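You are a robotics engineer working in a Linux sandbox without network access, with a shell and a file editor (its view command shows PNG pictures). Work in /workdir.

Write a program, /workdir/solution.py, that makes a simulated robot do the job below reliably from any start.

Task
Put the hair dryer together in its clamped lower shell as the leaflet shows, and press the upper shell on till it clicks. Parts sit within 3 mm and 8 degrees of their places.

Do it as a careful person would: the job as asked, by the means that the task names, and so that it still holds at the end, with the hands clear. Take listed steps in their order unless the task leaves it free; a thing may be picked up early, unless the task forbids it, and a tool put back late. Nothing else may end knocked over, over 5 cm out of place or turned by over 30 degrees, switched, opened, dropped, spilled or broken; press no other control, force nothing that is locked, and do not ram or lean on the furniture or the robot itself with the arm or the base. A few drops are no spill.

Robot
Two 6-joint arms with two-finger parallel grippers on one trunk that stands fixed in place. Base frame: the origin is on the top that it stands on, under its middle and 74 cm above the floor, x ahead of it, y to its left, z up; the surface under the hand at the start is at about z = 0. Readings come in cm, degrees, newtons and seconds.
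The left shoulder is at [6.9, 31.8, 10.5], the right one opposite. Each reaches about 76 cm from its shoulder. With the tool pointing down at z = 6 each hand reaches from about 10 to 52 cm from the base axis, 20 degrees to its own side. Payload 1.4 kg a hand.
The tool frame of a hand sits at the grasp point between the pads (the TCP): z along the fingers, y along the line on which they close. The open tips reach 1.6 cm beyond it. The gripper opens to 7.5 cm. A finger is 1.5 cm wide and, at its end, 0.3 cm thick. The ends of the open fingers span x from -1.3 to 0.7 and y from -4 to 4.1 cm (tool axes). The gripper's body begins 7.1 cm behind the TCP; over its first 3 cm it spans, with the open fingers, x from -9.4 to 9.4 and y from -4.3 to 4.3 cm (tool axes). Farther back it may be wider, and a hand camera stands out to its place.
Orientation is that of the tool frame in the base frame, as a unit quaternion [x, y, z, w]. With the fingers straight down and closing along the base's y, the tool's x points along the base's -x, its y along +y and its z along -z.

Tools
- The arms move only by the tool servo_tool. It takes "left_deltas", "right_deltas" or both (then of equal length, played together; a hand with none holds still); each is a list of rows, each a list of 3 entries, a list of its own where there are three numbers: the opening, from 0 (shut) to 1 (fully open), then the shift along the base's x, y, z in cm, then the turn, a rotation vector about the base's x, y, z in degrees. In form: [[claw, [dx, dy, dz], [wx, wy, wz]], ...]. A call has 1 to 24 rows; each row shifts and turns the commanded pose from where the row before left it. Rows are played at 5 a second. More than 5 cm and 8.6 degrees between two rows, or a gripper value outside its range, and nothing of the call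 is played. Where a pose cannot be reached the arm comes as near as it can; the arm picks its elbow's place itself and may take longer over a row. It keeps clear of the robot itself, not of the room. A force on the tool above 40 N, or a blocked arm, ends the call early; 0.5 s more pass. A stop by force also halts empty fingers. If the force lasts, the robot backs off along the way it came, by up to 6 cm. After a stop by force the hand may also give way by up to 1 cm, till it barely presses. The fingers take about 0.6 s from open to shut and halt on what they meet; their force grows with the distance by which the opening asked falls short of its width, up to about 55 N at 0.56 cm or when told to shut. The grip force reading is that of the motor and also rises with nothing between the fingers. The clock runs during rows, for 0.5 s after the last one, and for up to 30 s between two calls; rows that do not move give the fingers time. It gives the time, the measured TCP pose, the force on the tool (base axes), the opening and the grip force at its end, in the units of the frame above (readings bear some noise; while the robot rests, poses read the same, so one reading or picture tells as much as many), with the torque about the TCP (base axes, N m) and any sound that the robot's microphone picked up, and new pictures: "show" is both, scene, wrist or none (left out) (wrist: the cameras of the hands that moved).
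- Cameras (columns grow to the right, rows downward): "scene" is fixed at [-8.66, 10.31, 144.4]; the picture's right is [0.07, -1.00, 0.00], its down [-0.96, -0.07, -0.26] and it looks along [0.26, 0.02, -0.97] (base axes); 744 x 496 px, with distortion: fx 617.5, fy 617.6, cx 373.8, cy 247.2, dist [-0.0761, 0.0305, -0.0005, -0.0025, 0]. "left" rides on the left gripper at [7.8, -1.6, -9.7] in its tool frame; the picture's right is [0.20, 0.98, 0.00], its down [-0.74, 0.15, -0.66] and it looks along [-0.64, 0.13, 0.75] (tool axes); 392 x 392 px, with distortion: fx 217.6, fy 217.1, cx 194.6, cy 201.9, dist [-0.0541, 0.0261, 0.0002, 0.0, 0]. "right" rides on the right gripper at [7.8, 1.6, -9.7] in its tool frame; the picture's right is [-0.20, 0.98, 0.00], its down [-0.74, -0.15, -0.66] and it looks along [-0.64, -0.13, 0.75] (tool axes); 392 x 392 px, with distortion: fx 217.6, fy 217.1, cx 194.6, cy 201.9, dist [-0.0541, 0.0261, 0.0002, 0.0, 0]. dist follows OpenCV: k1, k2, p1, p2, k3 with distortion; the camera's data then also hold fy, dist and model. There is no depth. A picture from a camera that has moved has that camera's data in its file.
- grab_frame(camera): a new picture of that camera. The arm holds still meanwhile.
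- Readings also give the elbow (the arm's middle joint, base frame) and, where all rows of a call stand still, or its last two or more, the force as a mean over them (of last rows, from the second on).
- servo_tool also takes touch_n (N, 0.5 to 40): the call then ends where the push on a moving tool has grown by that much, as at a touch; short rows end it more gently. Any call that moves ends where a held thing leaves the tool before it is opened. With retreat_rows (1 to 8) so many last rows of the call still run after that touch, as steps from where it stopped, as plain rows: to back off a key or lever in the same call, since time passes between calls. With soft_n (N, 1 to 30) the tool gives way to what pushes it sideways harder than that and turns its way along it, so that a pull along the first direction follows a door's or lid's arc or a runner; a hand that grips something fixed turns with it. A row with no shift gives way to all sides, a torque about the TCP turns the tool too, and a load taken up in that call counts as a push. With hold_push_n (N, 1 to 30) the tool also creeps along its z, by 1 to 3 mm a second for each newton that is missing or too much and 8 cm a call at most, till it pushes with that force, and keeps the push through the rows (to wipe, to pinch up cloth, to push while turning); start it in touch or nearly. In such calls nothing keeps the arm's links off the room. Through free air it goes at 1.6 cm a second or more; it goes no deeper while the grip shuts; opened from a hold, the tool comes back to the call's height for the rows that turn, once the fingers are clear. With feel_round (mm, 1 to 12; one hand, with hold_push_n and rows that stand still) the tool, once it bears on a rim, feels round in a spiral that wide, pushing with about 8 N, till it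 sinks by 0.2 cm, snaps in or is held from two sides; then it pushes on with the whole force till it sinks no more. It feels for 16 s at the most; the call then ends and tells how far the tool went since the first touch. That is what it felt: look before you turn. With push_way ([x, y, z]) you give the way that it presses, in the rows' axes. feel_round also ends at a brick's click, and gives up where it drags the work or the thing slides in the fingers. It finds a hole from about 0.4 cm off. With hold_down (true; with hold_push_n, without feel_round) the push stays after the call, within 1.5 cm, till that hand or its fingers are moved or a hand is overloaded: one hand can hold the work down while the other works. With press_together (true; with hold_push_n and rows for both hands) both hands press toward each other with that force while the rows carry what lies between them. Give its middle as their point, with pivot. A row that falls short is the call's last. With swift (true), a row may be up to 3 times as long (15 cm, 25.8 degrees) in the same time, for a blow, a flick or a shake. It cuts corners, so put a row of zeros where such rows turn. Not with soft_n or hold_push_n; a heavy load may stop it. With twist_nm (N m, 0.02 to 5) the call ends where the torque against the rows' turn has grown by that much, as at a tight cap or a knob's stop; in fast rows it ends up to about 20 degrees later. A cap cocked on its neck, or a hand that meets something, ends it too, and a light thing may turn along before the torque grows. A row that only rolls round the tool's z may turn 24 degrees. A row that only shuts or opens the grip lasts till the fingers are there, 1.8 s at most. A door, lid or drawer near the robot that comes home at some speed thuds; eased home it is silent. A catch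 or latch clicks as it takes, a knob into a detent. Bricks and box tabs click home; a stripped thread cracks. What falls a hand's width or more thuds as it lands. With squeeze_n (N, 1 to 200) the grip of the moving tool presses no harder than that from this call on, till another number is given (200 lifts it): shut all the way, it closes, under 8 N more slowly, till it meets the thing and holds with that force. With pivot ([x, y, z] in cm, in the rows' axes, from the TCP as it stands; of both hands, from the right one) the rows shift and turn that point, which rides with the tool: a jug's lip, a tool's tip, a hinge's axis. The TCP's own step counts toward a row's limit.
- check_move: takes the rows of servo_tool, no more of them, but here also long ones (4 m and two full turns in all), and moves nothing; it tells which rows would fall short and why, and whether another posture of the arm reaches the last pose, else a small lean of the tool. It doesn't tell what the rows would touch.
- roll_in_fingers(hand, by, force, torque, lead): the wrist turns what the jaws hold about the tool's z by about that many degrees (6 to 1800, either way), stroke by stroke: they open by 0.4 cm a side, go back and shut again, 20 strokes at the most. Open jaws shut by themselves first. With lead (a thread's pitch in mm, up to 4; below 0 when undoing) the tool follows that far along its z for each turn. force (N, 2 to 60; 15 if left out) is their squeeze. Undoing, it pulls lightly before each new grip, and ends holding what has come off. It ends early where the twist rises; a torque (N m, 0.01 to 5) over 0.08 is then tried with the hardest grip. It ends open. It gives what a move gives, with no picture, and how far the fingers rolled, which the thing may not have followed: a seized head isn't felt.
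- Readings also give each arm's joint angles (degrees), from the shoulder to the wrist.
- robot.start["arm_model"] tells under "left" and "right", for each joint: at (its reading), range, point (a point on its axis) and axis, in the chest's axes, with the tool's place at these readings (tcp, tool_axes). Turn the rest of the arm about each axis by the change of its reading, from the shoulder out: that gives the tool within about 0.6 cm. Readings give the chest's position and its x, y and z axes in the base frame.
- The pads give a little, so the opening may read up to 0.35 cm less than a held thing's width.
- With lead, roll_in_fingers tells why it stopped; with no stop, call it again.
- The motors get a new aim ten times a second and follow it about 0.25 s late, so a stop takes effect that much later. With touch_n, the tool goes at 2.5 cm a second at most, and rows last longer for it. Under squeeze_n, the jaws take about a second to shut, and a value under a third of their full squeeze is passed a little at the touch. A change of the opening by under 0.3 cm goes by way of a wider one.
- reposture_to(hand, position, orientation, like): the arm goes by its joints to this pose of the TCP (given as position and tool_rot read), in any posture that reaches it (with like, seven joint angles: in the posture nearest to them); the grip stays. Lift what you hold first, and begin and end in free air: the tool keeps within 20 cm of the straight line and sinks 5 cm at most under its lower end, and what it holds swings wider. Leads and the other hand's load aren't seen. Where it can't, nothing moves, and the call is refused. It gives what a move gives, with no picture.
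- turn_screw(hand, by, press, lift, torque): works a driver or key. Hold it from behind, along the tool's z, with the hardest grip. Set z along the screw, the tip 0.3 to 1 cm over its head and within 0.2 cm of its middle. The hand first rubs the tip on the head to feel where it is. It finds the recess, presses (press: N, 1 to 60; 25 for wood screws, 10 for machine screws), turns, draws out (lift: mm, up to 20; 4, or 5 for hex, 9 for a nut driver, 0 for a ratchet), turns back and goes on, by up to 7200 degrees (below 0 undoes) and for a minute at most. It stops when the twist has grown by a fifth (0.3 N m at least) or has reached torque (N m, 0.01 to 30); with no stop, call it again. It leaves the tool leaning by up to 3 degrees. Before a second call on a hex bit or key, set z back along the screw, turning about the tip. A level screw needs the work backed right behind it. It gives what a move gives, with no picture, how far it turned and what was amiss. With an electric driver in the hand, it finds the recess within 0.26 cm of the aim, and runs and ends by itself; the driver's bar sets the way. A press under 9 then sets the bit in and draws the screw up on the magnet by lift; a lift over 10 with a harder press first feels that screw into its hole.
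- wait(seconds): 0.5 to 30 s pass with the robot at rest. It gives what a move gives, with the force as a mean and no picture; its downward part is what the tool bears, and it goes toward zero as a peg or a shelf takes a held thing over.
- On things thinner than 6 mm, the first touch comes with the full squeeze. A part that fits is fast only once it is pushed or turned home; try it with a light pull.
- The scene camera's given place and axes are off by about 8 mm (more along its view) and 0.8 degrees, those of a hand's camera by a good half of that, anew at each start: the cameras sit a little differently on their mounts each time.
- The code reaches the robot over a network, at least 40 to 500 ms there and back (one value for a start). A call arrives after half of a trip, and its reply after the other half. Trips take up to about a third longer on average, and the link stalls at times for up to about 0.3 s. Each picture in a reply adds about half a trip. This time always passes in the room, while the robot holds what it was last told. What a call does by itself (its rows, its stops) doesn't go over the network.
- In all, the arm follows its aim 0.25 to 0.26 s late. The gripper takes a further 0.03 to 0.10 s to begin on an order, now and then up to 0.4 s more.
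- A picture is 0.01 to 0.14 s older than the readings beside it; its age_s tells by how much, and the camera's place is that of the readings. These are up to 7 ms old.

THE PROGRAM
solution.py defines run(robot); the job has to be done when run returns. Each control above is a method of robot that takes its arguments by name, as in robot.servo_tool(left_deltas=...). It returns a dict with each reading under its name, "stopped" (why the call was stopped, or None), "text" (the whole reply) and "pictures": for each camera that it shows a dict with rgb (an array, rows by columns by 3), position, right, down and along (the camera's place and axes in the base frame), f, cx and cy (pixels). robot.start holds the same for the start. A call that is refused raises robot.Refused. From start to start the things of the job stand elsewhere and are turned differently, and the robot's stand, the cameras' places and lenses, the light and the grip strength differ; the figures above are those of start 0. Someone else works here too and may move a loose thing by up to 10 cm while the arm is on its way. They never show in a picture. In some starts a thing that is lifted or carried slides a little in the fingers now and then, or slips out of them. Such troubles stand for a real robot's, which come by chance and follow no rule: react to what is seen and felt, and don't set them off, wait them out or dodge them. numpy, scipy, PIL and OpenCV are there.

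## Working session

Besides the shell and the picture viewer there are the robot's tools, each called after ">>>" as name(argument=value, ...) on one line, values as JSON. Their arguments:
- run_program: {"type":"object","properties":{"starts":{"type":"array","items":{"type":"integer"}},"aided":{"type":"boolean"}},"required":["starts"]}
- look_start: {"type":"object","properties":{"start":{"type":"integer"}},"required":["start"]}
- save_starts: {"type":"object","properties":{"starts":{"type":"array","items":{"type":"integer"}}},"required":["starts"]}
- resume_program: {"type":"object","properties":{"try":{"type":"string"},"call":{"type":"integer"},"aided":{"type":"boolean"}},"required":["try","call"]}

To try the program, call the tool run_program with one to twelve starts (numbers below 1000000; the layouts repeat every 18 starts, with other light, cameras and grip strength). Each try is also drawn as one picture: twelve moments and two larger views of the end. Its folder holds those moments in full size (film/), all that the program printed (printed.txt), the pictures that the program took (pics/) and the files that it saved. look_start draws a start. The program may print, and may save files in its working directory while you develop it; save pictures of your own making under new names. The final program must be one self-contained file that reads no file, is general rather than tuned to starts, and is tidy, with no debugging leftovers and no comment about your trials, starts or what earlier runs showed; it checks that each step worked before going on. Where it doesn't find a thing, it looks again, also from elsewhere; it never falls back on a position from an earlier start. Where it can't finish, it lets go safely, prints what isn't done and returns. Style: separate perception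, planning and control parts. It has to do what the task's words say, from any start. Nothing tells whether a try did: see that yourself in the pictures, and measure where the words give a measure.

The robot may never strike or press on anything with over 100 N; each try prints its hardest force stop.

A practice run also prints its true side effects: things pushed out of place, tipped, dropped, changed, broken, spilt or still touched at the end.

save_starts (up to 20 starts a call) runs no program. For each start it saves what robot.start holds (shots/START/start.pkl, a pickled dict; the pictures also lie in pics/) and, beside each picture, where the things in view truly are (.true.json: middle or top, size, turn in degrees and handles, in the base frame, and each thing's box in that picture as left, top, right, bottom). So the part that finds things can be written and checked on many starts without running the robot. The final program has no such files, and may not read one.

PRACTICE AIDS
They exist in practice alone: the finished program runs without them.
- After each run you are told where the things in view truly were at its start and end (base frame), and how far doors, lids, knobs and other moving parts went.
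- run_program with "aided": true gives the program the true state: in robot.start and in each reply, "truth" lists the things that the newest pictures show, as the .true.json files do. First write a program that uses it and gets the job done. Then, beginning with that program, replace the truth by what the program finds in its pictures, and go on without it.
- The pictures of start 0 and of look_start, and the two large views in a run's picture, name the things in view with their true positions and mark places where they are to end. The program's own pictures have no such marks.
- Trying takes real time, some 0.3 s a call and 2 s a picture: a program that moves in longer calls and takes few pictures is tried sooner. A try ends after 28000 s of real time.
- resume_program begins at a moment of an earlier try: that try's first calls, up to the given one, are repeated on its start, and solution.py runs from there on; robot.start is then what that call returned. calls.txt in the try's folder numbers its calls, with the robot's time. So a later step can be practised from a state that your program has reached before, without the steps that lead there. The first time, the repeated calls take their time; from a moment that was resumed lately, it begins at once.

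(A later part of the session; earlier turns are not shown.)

View /workdir/runs/020_start100/film.png

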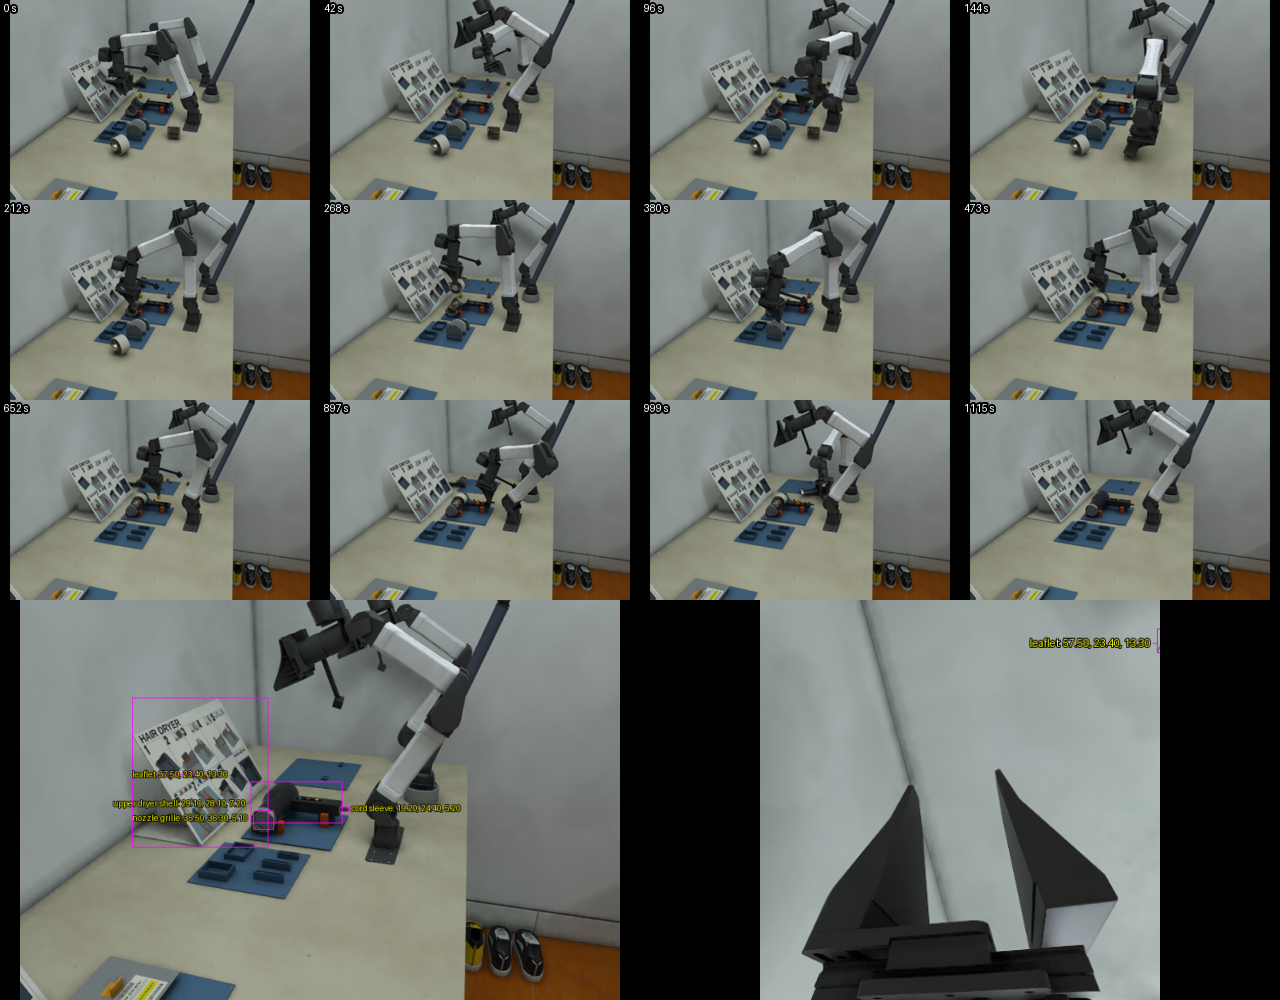

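```bash
cd /workdir; cat src/70_job.py
```

```text
# ======================================================================================================================
# Control: the job
# ======================================================================================================================

class Assembly:
    TRIES = 24                                   # steps that one part may take
    PATIENCE = 4                                 # times that the same setback may come
    SQUEEZE = 35.
    MOVED = [1.5, 1.5, .1, 1, 1, 12]             # what may have happened to a part on the table ...
    SLIPPED = [.3, .01, .4, .1, 8, .1]           # ... in the fingers ...
    NUDGED = [.4, .4, .4, 5, 5, 5]               # ... and in the dryer

    def __init__(self, robot):
        self.robot, self.world = robot, World(robot.start)
        self.arms = {hand: Arm(robot, self.world, hand) for hand in HANDS}
        self.fitted, self.oriented, self.trusted, self.failed = [], set(), None, []

    # ---- looking

    def park(self, hand):
        if abs(self.world.belief.joints(hand) - PARK).max() > 5:
            self.arms[hand].travel(PARK)

    def arm(self, hand):
        """An arm to work with, once the other is out of its way."""
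        self.park(other_hand(hand))
        return self.arms[hand]

    def scene(self):
        return self.world.picture('scene', self.robot.grab_frame(camera='scene')['pictures']['scene'])

    def look(self, arm, anchor=None):
        """A picture from a hand, which also tells anew where the arm is against the fixture and the rack.
        The anchor is the one of them that has to be in it."""
        world, picture = self.world, arm.look()
        for thing in (LOWER_SHELL, RACK):
            if thing in world.known and world.best_pictures([picture], thing, world.pose(thing), .03):
                if not world.track(picture, thing) and thing is anchor:
                    world.belief.slacken(arm.hand, .7)
                    world.track(picture, thing)
        return picture

    def prepare(self):
        """Find how the cameras sit on the hands, raise the arms and find the workplace."""
        world = self.world
        world.survey.append(world.picture('scene', self.robot.start['pictures']['scene']))
        world.map_room()
        for hand in HANDS:
            world.calibrate(world.picture(hand, self.robot.start['pictures'][hand]))
        for hand in HANDS:
            self.park(hand)
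        world.survey.append(self.scene())
        world.study_survey()
        for _ in range(3):
            self.survey()
            if all(thing in world.known for thing in (LOWER_SHELL, RACK, LEAFLET)):
                break
        if LOWER_SHELL not in world.known:
            raise Setback('the lower shell was not found')
        self.take_stock(world.survey[::-1][:-1])

    def survey(self, count=3):
        """Look over the table with both hands."""
        world, pictures = self.world, []
        for hand in HANDS:
            for k, q in enumerate(survey_views(world, hand, count)):
                with suppress(Setback):
                    self.arm(hand).travel(q, (5., 2.6)[k % 2])
                    pictures.append(self.arms[hand].look())
                    world.calibrate(pictures[-1])
                    for thing in (LOWER_SHELL, RACK, LEAFLET):
                        if thing in world.known and world.best_pictures(pictures[-1:], thing, world.pose(thing)):
                            world.track(pictures[-1], thing)
        world.survey += pictures
        world.study_survey()
        return pictures

    def take_stock(self, pictures):
        """Look for the parts whose places are not known, those that are plainest to see first."""
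        for part in sorted(PARTS, key=lambda part: (part is not UPPER_SHELL, -part.clarity)):
            if part not in self.world.known and part not in self.fitted:
                self.world.recognise(part, pictures)

    def close_look(self, place, thing, earlier=()):
        """A picture of a place from near by, from another side than the earlier ones."""
        eyes = [picture.pose[:3, 3] for picture in earlier]
        views = [(*view, hand) for hand in HANDS if (view := close_view(self.world, hand, place, thing.mesh.radius, [thing], eyes))]
        if not views:
            raise Setback(f'no way to look at the {thing.name}')
        _, q, hand = min(views, key=lambda view: view[0] + 2 * bool(earlier and view[2] != earlier[0].camera))
        self.arm(hand).travel(q, FULL_OPENING)
        return self.look(self.arms[hand])

    def inspect(self, part, place):
        """Find out how a part lies near that place, from two sides or more."""
        world = self.world
        hints = [world.pose(part)] if part in world.known else []
        earlier = hints if part in self.oriented else []
        pictures = [self.close_look(place, part)]
        for enough in (np.inf, part.sure, World.GOOD + .05, World.GOOD + .05):
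            quality = world.recognise(part, pictures, place, hints)
            if quality > enough and world.settle_direction(part, pictures, earlier):
                self.oriented.add(part)
                self.check_neighbours(part, pictures)
                return True
            if len(pictures) == 4 or len(pictures) > 1 and not quality:
                return False
            place = part.middle(world.pose(part)) if quality else place
            pictures.append(self.close_look(place, part, pictures))

    def confirm(self, part, picture):
        """Tell whether a part is where it has been left, looking from other sides if a picture leaves doubt."""
        pictures = [picture]
        while not self.world.bears_out(pictures[-1], part):
            if len(pictures) == 3:
                return False
            pictures.append(self.close_look(part.middle(self.world.pose(part)), part, pictures))
        return True

    def check_neighbours(self, part, pictures):
        """Bring the loose parts around a part up to date, so that the hand keeps clear of them."""
        world = self.world
        for other in PARTS:
            if other in world.known and other not in [part, *self.fitted, *DISC_PARTS]:
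                T = world.pose(other)
                near = length(other.middle(T) - part.middle(world.pose(part))) < 10 + other.mesh.radius
                views = world.best_pictures(pictures, other, T)[:2] if near else []
                if views and not any([world.track(picture, other, self.MOVED) for picture in views]):
                    if not world.recognise(other, pictures, other.middle(T)):
                        world.put(other, T, self.MOVED)

    def find(self, part):
        """Make sure of a loose part: where it was seen last, then wherever new pictures suggest."""
        world = self.world
        if part in world.known and self.inspect(part, part.middle(world.pose(part))):
            return
        for thorough in (False, True):
            world.forget(part)
            pictures = self.survey() if thorough else []
            for hand in HANDS:
                self.park(hand)
            pictures.append(self.scene())
            seen = [part.middle(world.pose(part))] if world.recognise(part, pictures) else []
            for place in seen or world.candidates(part, part.rests, pictures)[:1 + 2 * thorough]:
                if self.inspect(part, place):
                    return
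        world.forget(part)
        raise Setback(f'the {part.name} was not found')

    # ---- handling

    def above(self, hand, T):
        q = self.world.belief.joints_for(hand, raised(T, HOVER))
        if joint_room(q) < -1:
            raise Setback(f'the {hand} hand cannot reach there')
        return q

    def pick(self, arm, part, planned, width):
        world, hand = self.world, arm.hand
        grip = inv(world.pose(part)) @ planned
        way = joint_angles(hand, raised(planned, np.c_[[0, 1, 2, HOVER]]))
        openings = np.minimum(width + np.array([2.2, 1.5, 1., .7, .5]), FULL_OPENING)
        space = Space(world, hand, but=[part])
        opening = next((opening for opening in openings if space.gaps(way, opening, 0).min() > .1), openings[-1])
        arm.travel(self.above(hand, planned), opening)
        for height, leeway in ((HOVER, self.MOVED), (1.6, None)):
            arm.settle(raised(world.pose(part) @ grip, height), .05 * height + .05)
            fit = world.track(self.look(arm), part, leeway)
            change = difference(planned, world.pose(part) @ grip)
            if leeway and not fit or length(change[:3]) > 2.5 or length(change[3:]) > 15:
                raise Setback(f'the {part.name} is not where it was')
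        goal = world.pose(part) @ grip
        if opening < width + 1.2 and abs(goal[2, 1]) < .1:
            arm.line_up(goal, .3, .06)
        if apply(goal, finger_balls(opening)[:, :3])[:, 2].min() < apply(world.pose(part), part.mesh.vertices)[:, 2].min() + .3:
            arm.lower(goal, .07)
            arm.glide(arm.tool)
        else:
            arm.settle(goal, .08, .12)
        self.grasp(arm, width, opening)
        felt, world.widths[hand] = part.as_felt(grip, width, world.opening[hand])
        if not self.holds(arm):
            self.let_go(arm, opening)
            raise Setback(f'the fingers did not close on the {part.name}')
        off = untwist(inv(arm.tool) @ world.pose(part) @ grip) * [1, 0, 1, 0, 1, 0]
        world.put(part, twist(off) @ inv(felt), [.1, .03, .1, .5, 2, .5], hand)
        arm.glide(shift(z=HOVER) @ arm.tool, .5)
        self.check_hold(arm, part)

    def grasp(self, arm, width, opening):
        """Shut the fingers. Where they meet something wider than is due, try a little higher."""
        for retry in (True, True, False):
            arm.set_opening(0, squeeze_n=self.SQUEEZE)
            if not retry or self.world.opening[arm.hand] < width + .3:
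                return
            arm.set_opening(opening)
            arm.settle(raised(arm.tool, .3), .08, .08)

    def holds(self, arm):
        return -.36 < self.world.opening[arm.hand] - self.world.widths[arm.hand] < .3 and self.world.opening[arm.hand] > .1

    def check_hold(self, arm, part, anchor=None):
        """See that a part is still in the fingers, and how."""
        if not self.holds(arm):
            raise Setback(f'the {part.name} slipped out')
        self.world.track(self.look(arm, anchor), part, self.SLIPPED)

    def let_go(self, arm, opening):
        """Stop pressing, open the fingers as far as there is room, and draw them up."""
        arm.glide(arm.tool)
        part = self.world.held(arm.hand)
        if part:
            self.world.belief.hand_over(part.name, None)
        arm.set_opening(opening)
        reached = self.world.opening[arm.hand]
        if reached < min(opening, FULL_OPENING) - .12:
            arm.set_opening(reached - .05)
        arm.glide(raised(arm.tool, HOVER), .5)

    def put_down(self, arm, part, place):
        world = self.world
        place = shift(z=world.support(part.middle(place)[:2], 1.)[0]) @ place

        def goal():
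            return place @ inv(world.belief.local(part.name))
        arm.travel(self.above(arm.hand, goal()))
        self.check_hold(arm, part)
        arm.settle(shift(z=1.6) @ goal(), .3, .4)
        arm.line_up(goal(), .9, .3)
        arm.lower(goal())
        world.touch_down(part, place[2, 3])
        self.let_go(arm, world.widths[arm.hand] + 1.2)
        world.belief.loosen(part.name, [.2, .2, .05, 1, 1, 3])
        self.trusted = part if world.track(self.look(arm), part, self.MOVED) else None

    def work_in(self, arm, goal):
        """Lower a part into its seat, wriggling where it catches. Tells whether it has gone all the way."""
        for size in (0, .45, .65, .85):
            if size:
                arm.wriggle(goal, size)
            arm.lower(goal, .07, arm.FIRM if size else arm.TOUCH)
            if arm.height_over(goal) < .2:
                break
        return arm.height_over(goal) < .3 and length(difference(arm.tool, goal)[:2]) < .35

    def insert(self, arm, part, anchor, seat):
        """Set a part into the lower shell or the rack."""
        world, entry = self.world, part.entry + .3 * (anchor is RACK)

        def goal():
            return world.pose(anchor) @ seat @ inv(world.belief.local(part.name))
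        arm.travel(self.above(arm.hand, goal()))
        self.check_hold(arm, part, anchor)
        for _ in range(3):
            arm.settle(shift(z=entry + 1.3) @ goal(), .2, .3)
            arm.line_up(goal(), entry + .8, .15)
            self.check_hold(arm, part, anchor)
            arm.line_up(goal(), entry + .25, .05)
            if self.work_in(arm, goal()):
                break
            arm.glide(shift(z=entry + 2) @ goal())
            world.belief.loosen(part.name, np.multiply(self.SLIPPED, .25))
        else:
            raise Setback(f'the {part.name} did not go in')
        self.let_go(arm, world.widths[arm.hand] + .5)
        world.belief.loosen(part.name, [.08, .08, .1, 1, 1, 1])
        self.trusted = part if self.confirm(part, self.look(arm)) else None

    def press(self, point):
        """Press on a point of the upper shell with shut fingers, harder and harder till it clicks."""
        world = self.world
        hand, T = press_pose(world, point) or (None, None)
        if hand is None:
            raise Setback('no hand can press there')
        arm = self.arm(hand)
        arm.travel(self.above(hand, world.pose(LOWER_SHELL) @ T), 0.)
        self.look(arm, LOWER_SHELL)
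        goal = world.pose(LOWER_SHELL) @ T
        arm.settle(shift(z=1.6) @ goal, .2, .3)
        arm.line_up(goal, .9, .15)
        arm.lower(goal)
        for depth in (1.4, 2.2, 3., 3.6):
            arm.push(goal, depth)
            if arm.clicked or arm.reply[f'{hand}_force'][2] > 25:
                break
        arm.glide(shift(z=HOVER) @ goal)
        world.track(self.look(arm), UPPER_SHELL, self.NUDGED)

    def in_place(self, part):
        distance, angle = part.misfit(self.world.in_dryer(part))
        return distance < .28 and angle < 7

    # ---- the job

    def advance(self, part):
        """Tell whether a part is in its place. If it is not, take it one step nearer."""
        world = self.world
        if not world.holder(part):
            if self.trusted is not part:
                self.find(part)
            if self.in_place(part):
                return True
        self.trusted = None
        step = Router(world, part, self.failed).next_step()
        if step is None:
            raise Setback(f'no grip takes the {part.name} to its place')
        self.failed.append(step)
        self.carry_out(step, part)
        self.failed = self.failed[:-1] if world.holder(part) else []
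        return False

    def carry_out(self, step, part):
        world, arm = self.world, self.arm(step.hand)
        if not world.holder(part):
            self.pick(arm, part, step.tool, step.width)
        elif step.anchor:
            self.insert(arm, part, step.anchor, inv(world.pose(step.anchor)) @ step.tool @ world.belief.local(part.name))
        else:
            self.put_down(arm, part, step.tool @ world.belief.local(part.name))

    def recover(self):
        """After a setback, see what the hands still hold, and take them out of the work."""
        world = self.world
        for arm in self.arms.values():
            with suppress(Setback):
                stopped = arm.reply.get('stopped')
                arm.send([arm.command] * 4)
                if stopped:
                    arm.resync()
            part = world.held(arm.hand)
            if part and not self.holds(arm):
                T = world.pose(part)
                self.oriented.discard(part)
                world.put(part, shift(z=min(0, part.seat[2, 3] - T[2, 3])) @ T, self.MOVED)

    def fit(self, part):
        """Bring a part to its place."""
        self.trusted = part if part in DISC_PARTS and part in self.world.known else None
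        self.failed, setbacks = [], []
        for _ in range(self.TRIES):
            try:
                if self.advance(part):
                    self.fitted.append(part)
                    return
            except Setback as setback:
                print(f'{part.name}: {setback}')
                self.recover()
                setbacks.append(str(setback))
                if setbacks.count(setbacks[-1]) == self.PATIENCE:
                    break
        raise Setback(f'the {part.name} could not be fitted')

    def check_inside(self):
        """Look at all that has been fitted. Gives the parts that are not in their places."""
        world, doubted = self.world, list(self.fitted)
        for part in doubted:
            world.belief.loosen(part.name, [.05, .05, .05, 1, 1, 1])
        pictures = []
        while doubted and len(pictures) < 6:
            pictures.append(self.close_look(doubted[0].middle(world.pose(doubted[0])), doubted[0], pictures[-1:]))
            shown = [part for part in doubted if world.best_pictures(pictures[-1:], part, world.pose(part))]
            good = [part for part in shown if world.bears_out(pictures[-1], part) and self.in_place(part)]
            doubted = [part for part in doubted[1:] + doubted[:1] if part not in good]
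        return [part for part in PARTS if part in doubted]

    def close(self):
        """Set the upper shell on and press it till it clicks."""
        for arm in self.arms.values():
            arm.clicked = False
        self.fit(UPPER_SHELL)
        for point in PRESS_POINTS:
            try:
                self.press(point)
            except Setback as setback:
                print(f'pressing: {setback}')
                self.recover()
            if any(arm.clicked for arm in self.arms.values()):
                return
        raise Setback('the upper shell did not click')

    def withdraw(self):
        """Put down what is still held and take the hands clear."""
        for arm in self.arms.values():
            part = self.world.held(arm.hand)
            if part:
                with suppress(Setback):
                    if step := Router(self.world, part).way_down():
                        self.carry_out(step, part)
            with suppress(Setback):
                self.park(arm.hand)

    def run(self):
        try:
            self.prepare()
            for part in PARTS[:-1]:
                self.fit(part)
            for part in self.check_inside():
                self.fitted.remove(part)
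                self.fit(part)
            self.close()
            print('The hair dryer is assembled and its upper shell has clicked home.')
        except Setback as setback:
            missing = ', '.join(part.name for part in PARTS if part not in self.fitted) or 'none'
            print(f'Not done: {setback}. Parts that are not in their places: {missing}.')
        self.withdraw()


def run(robot):
    Assembly(robot).run()
```

```bash
cd /workdir; cat src/40_world.py
```

```text
# ======================================================================================================================
# Perception: finding things and keeping track of them
# ======================================================================================================================

FAR = 2000.     # height of an eye that looks straight down on things


def rated_fit(picture, thing, others, T, prior, spread):
    fit = fit_edges(picture, thing.mesh, others, T, prior, spread)
    if fit:
        fit.quality = np.sqrt(max(fit.colours, 0) * fit.edges) / thing.clarity
    return fit


def distinct(places):
    return [place for k, place in enumerate(places) if all(length(place - earlier) > 1.2 for earlier in places[:k])]


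def top_probes(thing, rest):
    """Points, paints and weights that tell a thing from above: its upper faces, and a rim where it is not."""
    corners = apply(rest, thing.mesh.vertices)
    step = np.clip(thing.mesh.radius / 25, .2, .6)
    xs, ys = (np.arange(low - 2, high + 2, step) for low, high in zip(corners.min(0)[:2], corners.max(0)[:2]))
    xy = grid(xs, ys)
    rays = np.c_[xy * [-1, 1] / FAR, np.ones(len(xy))]
    depth, owner, paint, _ = cast(rays, [(thing.mesh, inv(shift(z=FAR) @ DOWN) @ rest)], np.zeros(3))
    away, nearest = distance_transform_edt((owner < 0).reshape(len(xs), -1), step, return_indices=True)
    away, nearest = away.ravel(), (nearest[0] * len(ys) + nearest[1]).ravel()
    groups = [np.flatnonzero((owner == 0) & (paint == k)) for k in np.unique(paint[owner == 0])]
    shares = np.sqrt([len(group) for group in groups])
    groups = [thinned(group, 1 + int(130 * share / shares.sum())) for group, share in zip(groups, shares)]
    inside, rim = np.concatenate(groups), thinned(np.flatnonzero((away > 1.1) & (away < 1.9)), 60)
    chosen = np.r_[inside, rim]
    weights = np.r_[np.full(len(inside), 1 / len(inside)), np.full(len(rim), -.8 / len(rim))]
    return np.c_[xy[chosen], FAR - depth[nearest[chosen]]], paint[nearest[chosen]], weights


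class TopView:
    """Pictures laid over one another on level planes. Masked pixels are left out."""
    CELL, PAD = .5, 64
    XS, YS = np.arange(-16, 100, CELL), np.arange(-70, 90, CELL)
    CELLS = grid(XS, YS).reshape(len(XS), len(YS), 2)
    LEVELS = np.array([.3, 1.8, 3.2, 4.6, 6.5, 10, 14, 18, 22])

    def __init__(self, pictures, masks):
        self.pictures, self.masks, self.layers = pictures, masks, {}

    def layer(self, level):
        """For each paint, its share in each cell; and how well each cell has been seen."""
        if level not in self.layers:
            cells = np.insert(self.CELLS, 2, self.LEVELS[level], -1)
            total, seen = np.zeros((len(PAINTS), *cells.shape[:2]), np.float32), np.zeros(cells.shape[:2], np.float32)
            for picture, mask in zip(self.pictures, self.masks):
                P = apply(inv(picture.pose), cells)
                uv = picture.lens.project(P).astype(np.float32)
                fineness = picture.lens.focal[0] * (picture.pose[2, 3] - cells[..., 2]) / np.square(P).sum(-1)
                weight = picture.shows(P) * (sample(mask.astype(np.uint8), uv) == 0) * np.clip(fineness, 0, 8) ** 2
                total += np.array([sample(paint, uv) for paint in picture.paints]) * weight.astype(np.float32)
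                seen += weight
            self.layers[level] = (total / (seen + .3)).astype(np.uint8), seen
        return self.layers[level]

    def share(self, paint):
        return self.layer(0)[0][PAINT[paint]] / 255

    def spots(self, level, paint, size):
        """A paint's share without the areas that are wider than that."""
        shares, seen = self.layer(level)
        areas = np.where(seen > .5, shares[paint] / (1 - .3 / (seen + .31)), 255).astype(np.float32)
        areas = cv2.morphologyEx(areas, cv2.MORPH_OPEN, np.ones((int(max(size, 8) / self.CELL) | 1,) * 2, np.uint8))
        return np.maximum(shares[paint] - areas, 0)

    def matches(self, thing, rest, allowed, count):
        """The places where a thing matches best: (score, pose), the best first."""
        points, paints, weights = top_probes(thing, rest)
        levels = abs(points[:, 2:] - self.LEVELS).argmin(1)
        maps = {key: np.pad(self.spots(*key, 2.4 * thing.mesh.radius), self.PAD) for key in set(zip(levels, paints))}
        yaws = np.linspace(0, 360, int(np.clip(4 * thing.mesh.radius, 8, 60)), endpoint=False)
        best, best_yaw = np.full(allowed.shape, -1, np.float32), np.zeros(allowed.shape)
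        for yaw in yaws:
            score = np.zeros_like(best)
            offsets = np.round(apply(rz(yaw), points)[:, :2] / self.CELL).astype(int) + self.PAD
            for (i, j), level, paint, weight in zip(offsets, levels, paints, weights):
                cv2.scaleAdd(maps[level, paint][i:i + len(self.XS), j:j + len(self.YS)], weight / 255, score, score)
            best_yaw[score > best] = yaw
            best = np.maximum(best, score)
        best, found = np.where(allowed, best, -1), []
        for _ in range(count):
            at = np.unravel_index(best.argmax(), best.shape)
            found.append((float(best[at]), shift(*self.CELLS[at]) @ rz(best_yaw[at]) @ rest))
            best[length(self.CELLS - self.CELLS[at]) < max(3, thing.mesh.radius / 2)] = -1
        return found


class World:
    """What the robot knows: the filter, the things in it, the top view and the room that is free of walls."""
    GOOD = .6       # the quality from which a fit is believed

    def __init__(self, start):
        self.belief, self.rng = Belief(start), np.random.default_rng(0)
        self.known, self.survey, self.overview, self.inland = [], [], None, None
        self.opening, self.widths, self.tones = {}, {}, {}
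        self.read(start)
        self.footing = np.vstack([self.balls(hand)[0][:, :2] for hand in HANDS] + [[(-35, -38), (-35, 38)]])
        self.walls = ConvexHull(self.footing).equations

    def read(self, reply):
        for hand in HANDS:
            self.belief.read(hand, joint_angles(hand, read_pose(reply, hand)))
            self.opening[hand] = reply[f'{hand}_opening']

    def pose(self, thing):
        return self.belief.body(thing.name)

    def put(self, thing, T, sigmas, holder=None):
        self.belief.put(thing.name, T, sigmas, holder)
        if thing not in self.known:
            self.known.append(thing)

    def forget(self, thing):
        self.known = [other for other in self.known if other is not thing]

    def tie(self, thing, anchor, offset, sigmas):
        """Put a thing at about that offset from another."""
        self.put(thing, self.pose(anchor) @ offset, [9, 9, 9, 30, 30, 30])
        self.belief.absorb(lambda x: inv(self.belief.body(anchor.name, x)) @ self.belief.body(thing.name, x),
                           offset, inv(covariance(offset, sigmas)))

    def holder(self, thing):
        return self.belief.holder[thing.name] if thing in self.known else None

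    def in_dryer(self, part):
        return inv(self.pose(LOWER_SHELL)) @ self.pose(part)

    def held(self, hand):
        return next((thing for thing in self.known if self.belief.holder[thing.name] == hand), None)

    def blocks(self, but=()):
        return STAND + [block.placed(self.pose(thing)) for thing in self.known
                        if thing not in but and not self.belief.holder[thing.name] for block in thing.blocks]

    def balls(self, hand):
        return robot_balls(hand, self.belief.joints(hand), self.opening[hand])

    def support(self, xy, radius):
        """Height of the table or of the plate that lies on it there, and whether that is all even."""
        point = np.r_[xy, TRAY_Z / 2]
        if min(block.distance(np.r_[xy, z]) for block in self.blocks(but=PARTS) for z in (2., 4.)) < radius / 2:
            return PLATE_Z, False
        for thing, z in ((LOWER_SHELL, PLATE_Z), (RACK, TRAY_Z)):
            if thing in self.known:
                plate = thing.blocks[0].placed(self.pose(thing))
                beyond = (abs(apply(inv(plate.T), point)) - plate.half)[:2].max()
                if beyond < radius:
                    return z * (beyond < 0), beyond < -radius
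        near = length(TopView.CELLS - xy)
        ring = (near > radius / 2) & (near < radius + 1.5)
        blue, table = (self.overview.share(paint)[ring].sum() + 1e-6 for paint in ('blue', 'table'))
        return TRAY_Z * (blue > table), min(blue, table) < .15 * max(blue, table)

    # ---- pictures

    def picture(self, camera, data):
        tones = self.tones.setdefault(camera, [])
        tones.append(table_tone(data['rgb'], tones))
        picture = Picture(camera, data, tones[-1])
        picture.pose = self.belief.camera(camera)
        sets = [POST_BALLS.T[:3].T, POST_BALLS[:, 3]], *([values[:ARM_BALL_COUNT if hand == camera else None]
                                                          for values in self.balls(hand)] for hand in HANDS)
        picture.cover_with_balls(*map(np.concatenate, zip(*sets)))
        if camera in HANDS:
            picture.posture, picture.gripper = self.belief.posture[camera], gripper_mesh(camera, self.opening[camera])
        return picture

    @contextmanager
    def at(self, picture):
        """Go back to the posture in which a picture was taken."""
        now = self.belief.posture.get(picture.camera)
        if now:
            self.belief.assume(picture.camera, picture.posture)
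        picture.pose = self.belief.camera(picture.camera)
        yield
        picture.pose = self.belief.camera(picture.camera)
        if now:
            self.belief.assume(picture.camera, now)

    def bodies(self, picture, but=None):
        """Meshes and poses, in the camera's frame, of all that may hide something in a picture."""
        bodies = [(thing.mesh, inv(picture.pose) @ self.pose(thing)) for thing in self.known if thing is not but]
        if picture.gripper:
            bodies.append((picture.gripper, inv(self.belief.local((picture.camera, 'mount')))))
        return bodies

    def beside(self, picture, thing, T):
        """Those of the bodies that lie in the same direction as a thing at T."""
        def cone(mesh, at):
            middle = apply(at, mesh.middle)
            return unit(middle), np.arcsin(mesh.radius / length(middle)) if length(middle) > mesh.radius else np.pi
        axis, angle = cone(thing.mesh, T)
        return [body for body in self.bodies(picture, thing)
                if np.arccos(np.clip(cone(*body)[0] @ axis, -1, 1)) < angle + cone(*body)[1] + .1]

    def top_view(self, pictures, but=()):
        """The top view without the robot's hands and the known things. Plates stay in it, as things may lie on them."""
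        masks = []
        for picture in pictures:
            with self.at(picture):
                shown = [thing.mesh for thing in but]
                solids = [solid for mesh, T in self.bodies(picture) if mesh not in shown for solid in moved(T, *mesh.solids)
                          if solid[2] != PAINT['blue']]
                masks.append(picture.silhouette(solids, 4) | (picture.raw.min(-1) > GLARE))
        return TopView(pictures, masks)

    def map_room(self):
        """Bring the top view up to date. There is no wall where there is table."""
        self.overview = self.top_view(self.survey, but=PARTS)
        table = (self.overview.share('table') > .6).astype(np.uint8)
        table = cv2.morphologyEx(table, cv2.MORPH_OPEN, cv2.getStructuringElement(cv2.MORPH_ELLIPSE, (11, 11))) > 0
        self.walls = ConvexHull(np.vstack([self.footing, TopView.CELLS[table]])).equations
        edges = ConvexHull(np.vstack([[(3, -40), (3, 40), (10, 0)], TopView.CELLS[table]])).equations
        self.inland = -(TopView.CELLS @ edges[:, :2].T + edges[:, 2]).max(-1)

    def wall_distance(self, points):
        return -(points[..., :2] @ self.walls[:, :2].T + self.walls[:, 2]).max(-1)

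    # ---- fitting

    def calibrate(self, picture):
        """Find how a hand's camera sits from the fingers in its picture."""
        def relation(x):
            return inv(self.belief.local((picture.camera, 'mount'), x))
        T, spread = self.belief.predict(relation)
        fit = fit_edges(picture, picture.gripper, [], fit_colours(picture, picture.gripper, [], T, spread, self.rng)[1], T, spread)
        if fit and fit.edges > .5:
            self.belief.absorb(relation, fit.T, fit.information, fit.pull)
        return bool(fit and fit.edges > .5)

    def relation(self, picture, thing):
        return lambda x: inv(self.belief.camera(picture.camera, x)) @ self.belief.body(thing.name, x)

    def fit(self, picture, thing, T, spread):
        others = self.beside(picture, thing, T)
        return rated_fit(picture, thing, others, fit_colours(picture, thing.mesh, others, T, spread, self.rng)[1], T, spread)

    def track(self, picture, thing, leeway=None):
        """Refine a known thing's pose from a picture. With a leeway, also try whether it has moved by that much."""
        with self.at(picture):
            relation = self.relation(picture, thing)
            T, spread = self.belief.predict(relation)
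            fit = self.fit(picture, thing, T, spread)
            if leeway:
                wide = self.fit(picture, thing, T, spread + self.belief.spread(thing.name, leeway))
                lifted = wide and self.holder(thing) and (picture.pose @ (wide.T - T))[2, 3] > -.1
                if wide and wide.quality > max(self.GOOD, (fit.quality if fit else 0) + (.3 if lifted else .1)):
                    self.belief.loosen(thing.name, leeway)
                    fit = wide
            if not fit or fit.quality < self.GOOD or fit.size < 8:
                return None
            self.belief.absorb(relation, fit.T, fit.information, fit.pull)
            return fit

    def bears_out(self, picture, part):
        """Tell whether a picture leaves no doubt that a part is where it is believed to be."""
        fit = self.track(picture, part)
        return bool(fit and fit.quality > part.sure)

    def direction(self, picture, part):
        """The area in a picture that speaks for a part's direction, less that which speaks for the opposite one."""
        with self.at(picture):
            T = inv(picture.pose) @ self.pose(part)
            others = self.beside(picture, part, T)
        step = part.mesh.radius / 25
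        points = T[:3, 3] + np.insert(grid(*[np.arange(-32, 33) * step] * 2), 2, 0, 1)
        points = points[picture.shows(points)]
        column, row = (picture.lens.project(points) + .5).astype(int).T
        own, opposite = (cast(points / points[:, 2:], [(part.mesh, T @ rz(yaw)), *others], picture.pose[2, :3])[2] for yaw in (0, 180))
        telling = (PAINT_TONES[own] * PAINT_TONES[opposite]).sum(1) == 0
        return (picture.paints[own, row, column] / 255 - picture.paints[opposite, row, column] / 255)[telling].sum() * step ** 2

    def guesses(self, picture, thing, poses, sigmas, count):
        """Quality and base pose of the best fits from some poses, the best first."""
        trials = []
        with self.at(picture):
            camera, doubt = self.belief.predict(partial(self.belief.camera, picture.camera))
            for T in poses:
                seen = inv(camera) @ T
                carry = adjoint(inv(seen))
                spread, others = covariance(T, sigmas) + carry @ doubt @ carry.T, self.beside(picture, thing, seen)
                trials.append((*fit_colours(picture, thing.mesh, others, seen, spread, self.rng), seen, spread, others))
            fits = [rated_fit(picture, thing, others, found, seen, spread)
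                    for _, found, seen, spread, others in sorted(trials, key=lambda trial: -trial[0])[:count]]
        return sorted([(fit.quality, camera @ fit.T, fit) for fit in fits if fit and fit.size > 8], key=lambda guess: -guess[0])

    def adopt(self, picture, thing, T, fit, sigmas):
        self.put(thing, T, sigmas)
        with self.at(picture):
            self.belief.absorb(self.relation(picture, thing), fit.T, fit.information, fit.pull)

    def best_pictures(self, pictures, thing, T, least=1.):
        """Those of the pictures that show a thing at T, the best first."""
        merits = []
        for picture in pictures:
            P = apply(inv(picture.pose) @ T, thinned(thing.mesh.points, 100))
            shown = picture.shows(P) & (P[:, 1] < (0 if picture.gripper else np.inf))
            merits.append(shown.mean() ** 2 * picture.lens.focal[0] / length(P).mean())
        return [pictures[k] for k in np.argsort(merits)[::-1] if merits[k] > least]

    def locate_fixed(self, thing, likeness=None, hints=()):
        """Find the fixture, the rack or the leaflet in the survey."""
        likeness, found = likeness or thing, []
        matches = self.top_view(self.survey).matches(likeness, shift(), np.ones(TopView.CELLS.shape[:2], bool), 3)
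        for T in [T for _, T in matches] + list(hints):
            for picture in self.best_pictures(self.survey, thing, T)[:2]:
                found += [(*guess, picture) for guess in self.guesses(picture, likeness, [T], [2, 2, .03, .05, .05, 4], 1)]
        if found:
            quality, T, fit, picture = max(found, key=lambda guess: guess[0])
            if quality > self.GOOD:
                self.adopt(picture, thing, upright(T, 0.), fit, [4, 4, .03, .05, .05, 6])

    def study_survey(self):
        """Find the fixed things that are still missing, and with them the room."""
        if LOWER_SHELL not in self.known:
            self.locate_fixed(LOWER_SHELL)
        if RACK not in self.known:
            self.locate_fixed(RACK, FULL_RACK)
            for part in DISC_PARTS * (RACK in self.known):
                self.tie(part, RACK, DISCS[part.name][0], [.1, .1, .05, 2, .1, 1])
        if LEAFLET not in self.known:
            behind = [upright(self.pose(LOWER_SHELL), 0) @ shift(11, y) for y in (-4, 0, 4) if LOWER_SHELL in self.known]
            self.locate_fixed(LEAFLET, hints=behind)
        self.map_room()

    def candidates(self, part, rests, pictures, near=None):
        """Places where a loose part may lie, by all the pictures together and by the last one alone."""
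        cells, fixed = np.insert(TopView.CELLS, 2, .3, -1), [block.placed(self.pose(LEAFLET)) for block in LEAFLET.blocks
                                                              if LEAFLET in self.known]
        allowed = np.min([block.distance(cells) for block in STAND + fixed] + [self.inland], 0) > min(part.mesh.radius / 2, 3)
        if near is not None:
            allowed &= length(TopView.CELLS - near[:2]) < 13 + part.mesh.radius / 2
        places = []
        for group in [pictures] + [pictures[-1:]] * (len(pictures) > 1):
            view = self.top_view(group)
            matches = sorted((match for rest in rests for match in view.matches(part, rest, allowed, 3)), key=lambda match: -match[0])
            places += distinct([part.middle(T) for score, T in matches if score > max(.1, .6 * matches[0][0])])[:3]
        return distinct(places + ([] if near is None else [near]))

    def strays(self, part, picture):
        """Places on the known things where a picture shows a part's colours instead of theirs."""
        step, own = 3, np.unique(part.mesh.paints)
        columns, rows = (np.arange(0, size, step) for size in picture.lens.size)
        uv = grid(columns, rows)
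        with self.at(picture):
            rays, bodies = picture.lens.rays(uv), self.bodies(picture, part)
            depth, owner, paint, _ = cast(rays, bodies, picture.pose[2, :3])
        on = np.isin(owner, [k for k, (mesh, _) in enumerate(bodies) if mesh not in (picture.gripper, LEAFLET.mesh)])
        points = rays * np.where(on, depth, 0)[:, None]
        alien = PAINT_TONES[own] @ PAINT_TONES[paint].T == 0
        shown = (picture.paints[own][:, ::step, ::step].swapaxes(1, 2).reshape(len(own), -1) / 255 * alien).max(0)
        marked = np.flatnonzero(picture.shows(points) & (shown > .5))
        area, places = np.square(step * depth[marked] / picture.lens.focal[0]), []
        together = length(rays[marked, None] - rays[marked]) * depth[marked, None] < part.mesh.radius
        while len(places) < 2 and len(marked) and (together @ area).max() > .25 * part.mesh.radius ** 2:
            group = together[(together @ area).argmax()]
            middle = rays[marked[group]].mean(0) * (np.percentile(depth[marked[group]], 25) - part.mesh.radius / 3)
            places.append(apply(picture.pose, middle))
            area = area * ~group
        return places

    def sunk(self, part, T):
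        """The share of a part at T that would lie below the top of the table, the fixture or the rack."""
        points, eye = apply(T, thinned(part.mesh.points, 60)), shift(*T[:2, 3], FAR) @ DOWN
        P = apply(inv(eye), points)
        bodies = [(thing.mesh, inv(eye) @ self.pose(thing)) for thing in (LOWER_SHELL, RACK) if thing in self.known]
        tops = np.clip(FAR - cast(P / P[:, 2:], bodies, np.zeros(3))[0], 0, part.seat[2, 3] - .5)
        return np.mean(points[:, 2] < tops - .4) * (part not in DISC_PARTS)

    def best_guess(self, pictures, part, poses, sigmas):
        """The best fit from some poses: its quality in all the pictures, the pose it came from and its fit to the first."""
        best = 0., None, None
        for quality, T, fit in self.guesses(pictures[0], part, poses, sigmas, max(5, len(poses) // 8))[:3 + len(poses) // 50]:
            others = [self.guesses(picture, part, [T], [.3, .3, .2, 1, 1, 3], 1) for picture in pictures[1:]]
            quality = np.mean([quality] + [guess[0][0] if guess else quality - .15 for guess in others]) - self.sunk(part, T)
            if quality > best[0]:
                start = min(poses, key=lambda pose: length(difference(pose, T)[3:]))
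                best = quality, shift(*(T - start)[:2, 3]) @ start, fit
        return best

    def lying(self, part, xy, rests):
        """Poses in which a part may lie at a place, and how far it may be from one of them."""
        z, even = self.support(xy, min(part.mesh.radius, 2.5))
        poses = [shift(*(xy - part.middle(rz(yaw) @ rest)[:2]), z) @ rz(yaw) @ rest
                 for rest in rests for yaw in np.arange(0, 180 if part.reversible and not part.round else 360, 30)]
        tilt = min(6, 20 / part.mesh.radius)
        return poses, [.6, .6, *([.05, 1, 1] if even and part is not UPPER_SHELL else [.3, tilt, tilt]), 12, 12 * part.round]

    def caught(self, part, place):
        """The same for a part that may be caught on something in any way."""
        turns = Rotation.concatenate([Rotation.create_group('I') * Rotation.random(random_state=self.rng) for _ in range(3)])
        return list(pose(turns, place - turns.apply(part.mesh.middle))), [.5, .5, .5, 12, 12, 12, 0]

    def trials(self, part, pictures, near, hints):
        """Groups of poses to try for a part, the likely ones first: bonus, poses and how far it may be from them."""
        places = self.candidates(part, part.rests[:1], pictures, near)
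        for place in places:
            yield -.03, *self.lying(part, place[:2], part.rests[:1])
        for T in hints:
            yield 0., [T], [.4, .4, .3, 5, 5, 5, 12 * part.round]
        if part.rests[1:]:
            places = distinct(self.candidates(part, part.rests[1:], pictures, near) + places)
            for place in places:
                yield -.07, *self.lying(part, place[:2], part.rests[1:])
        if near is not None:
            places = [place for picture in pictures[-2:] for place in self.strays(part, picture)] + [
                place for place in places if not self.support(place[:2], part.mesh.radius)[1]]
            for place in distinct([place for place in places if length(place - near) < 15])[:3]:
                yield -.12, *self.caught(part, place)

    def recognise(self, part, pictures, near=None, hints=()):
        """Look for a loose part in some pictures and take it in. Hints are poses in which it may well be.
        Gives the quality of the find, or 0."""
        self.forget(part)
        best = self.GOOD,
        for bonus, poses, sigmas in self.trials(part, pictures, near, hints):
            if chosen := self.best_pictures(pictures, part, poses[0])[:2]:
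                quality, T, fit = self.best_guess(chosen, part, poses, sigmas)
                if quality + bonus > best[0]:
                    best = quality + bonus, chosen, T, fit, np.multiply(sigmas, [6, 6, 1, 1, 1, 2.5, 1])
            if best[0] > part.sure + .1:
                break
        if len(best) == 1:
            return 0.
        quality, (first, *others), *guess = best
        self.adopt(first, part, *guess)
        for picture in others:
            self.track(picture, part)
        return quality

    def settle_direction(self, part, pictures, earlier):
        """Turn a part end for end if the pictures, or sure earlier poses, say so. Tells whether they leave no doubt."""
        evidence = sum(self.direction(picture, part) for picture in pictures) if part.lookalike else np.inf
        for T, (yaw, weight) in product(earlier, ((0, 2), (180, -2))):
            change = difference(T, self.pose(part) @ rz(yaw))
            evidence += weight * (length(change[:3]) < 1.5 and length(change[3:]) < 35)
        if evidence < 0:
            self.put(part, self.pose(part) @ rz(180), [.5, .5, .2, 3, 3, 5])
            for picture in pictures:
                self.track(picture, part)
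        return abs(evidence) > 1

    def touch_down(self, part, z):
        """Take in that a held part has come to rest with its origin at that height."""
        T = shift(z=z - self.pose(part)[2, 3]) @ self.pose(part)
        self.belief.absorb(partial(self.belief.body, part.name), T, inv(covariance(T, [50, 50, .1, 500, 500, 500])))
```

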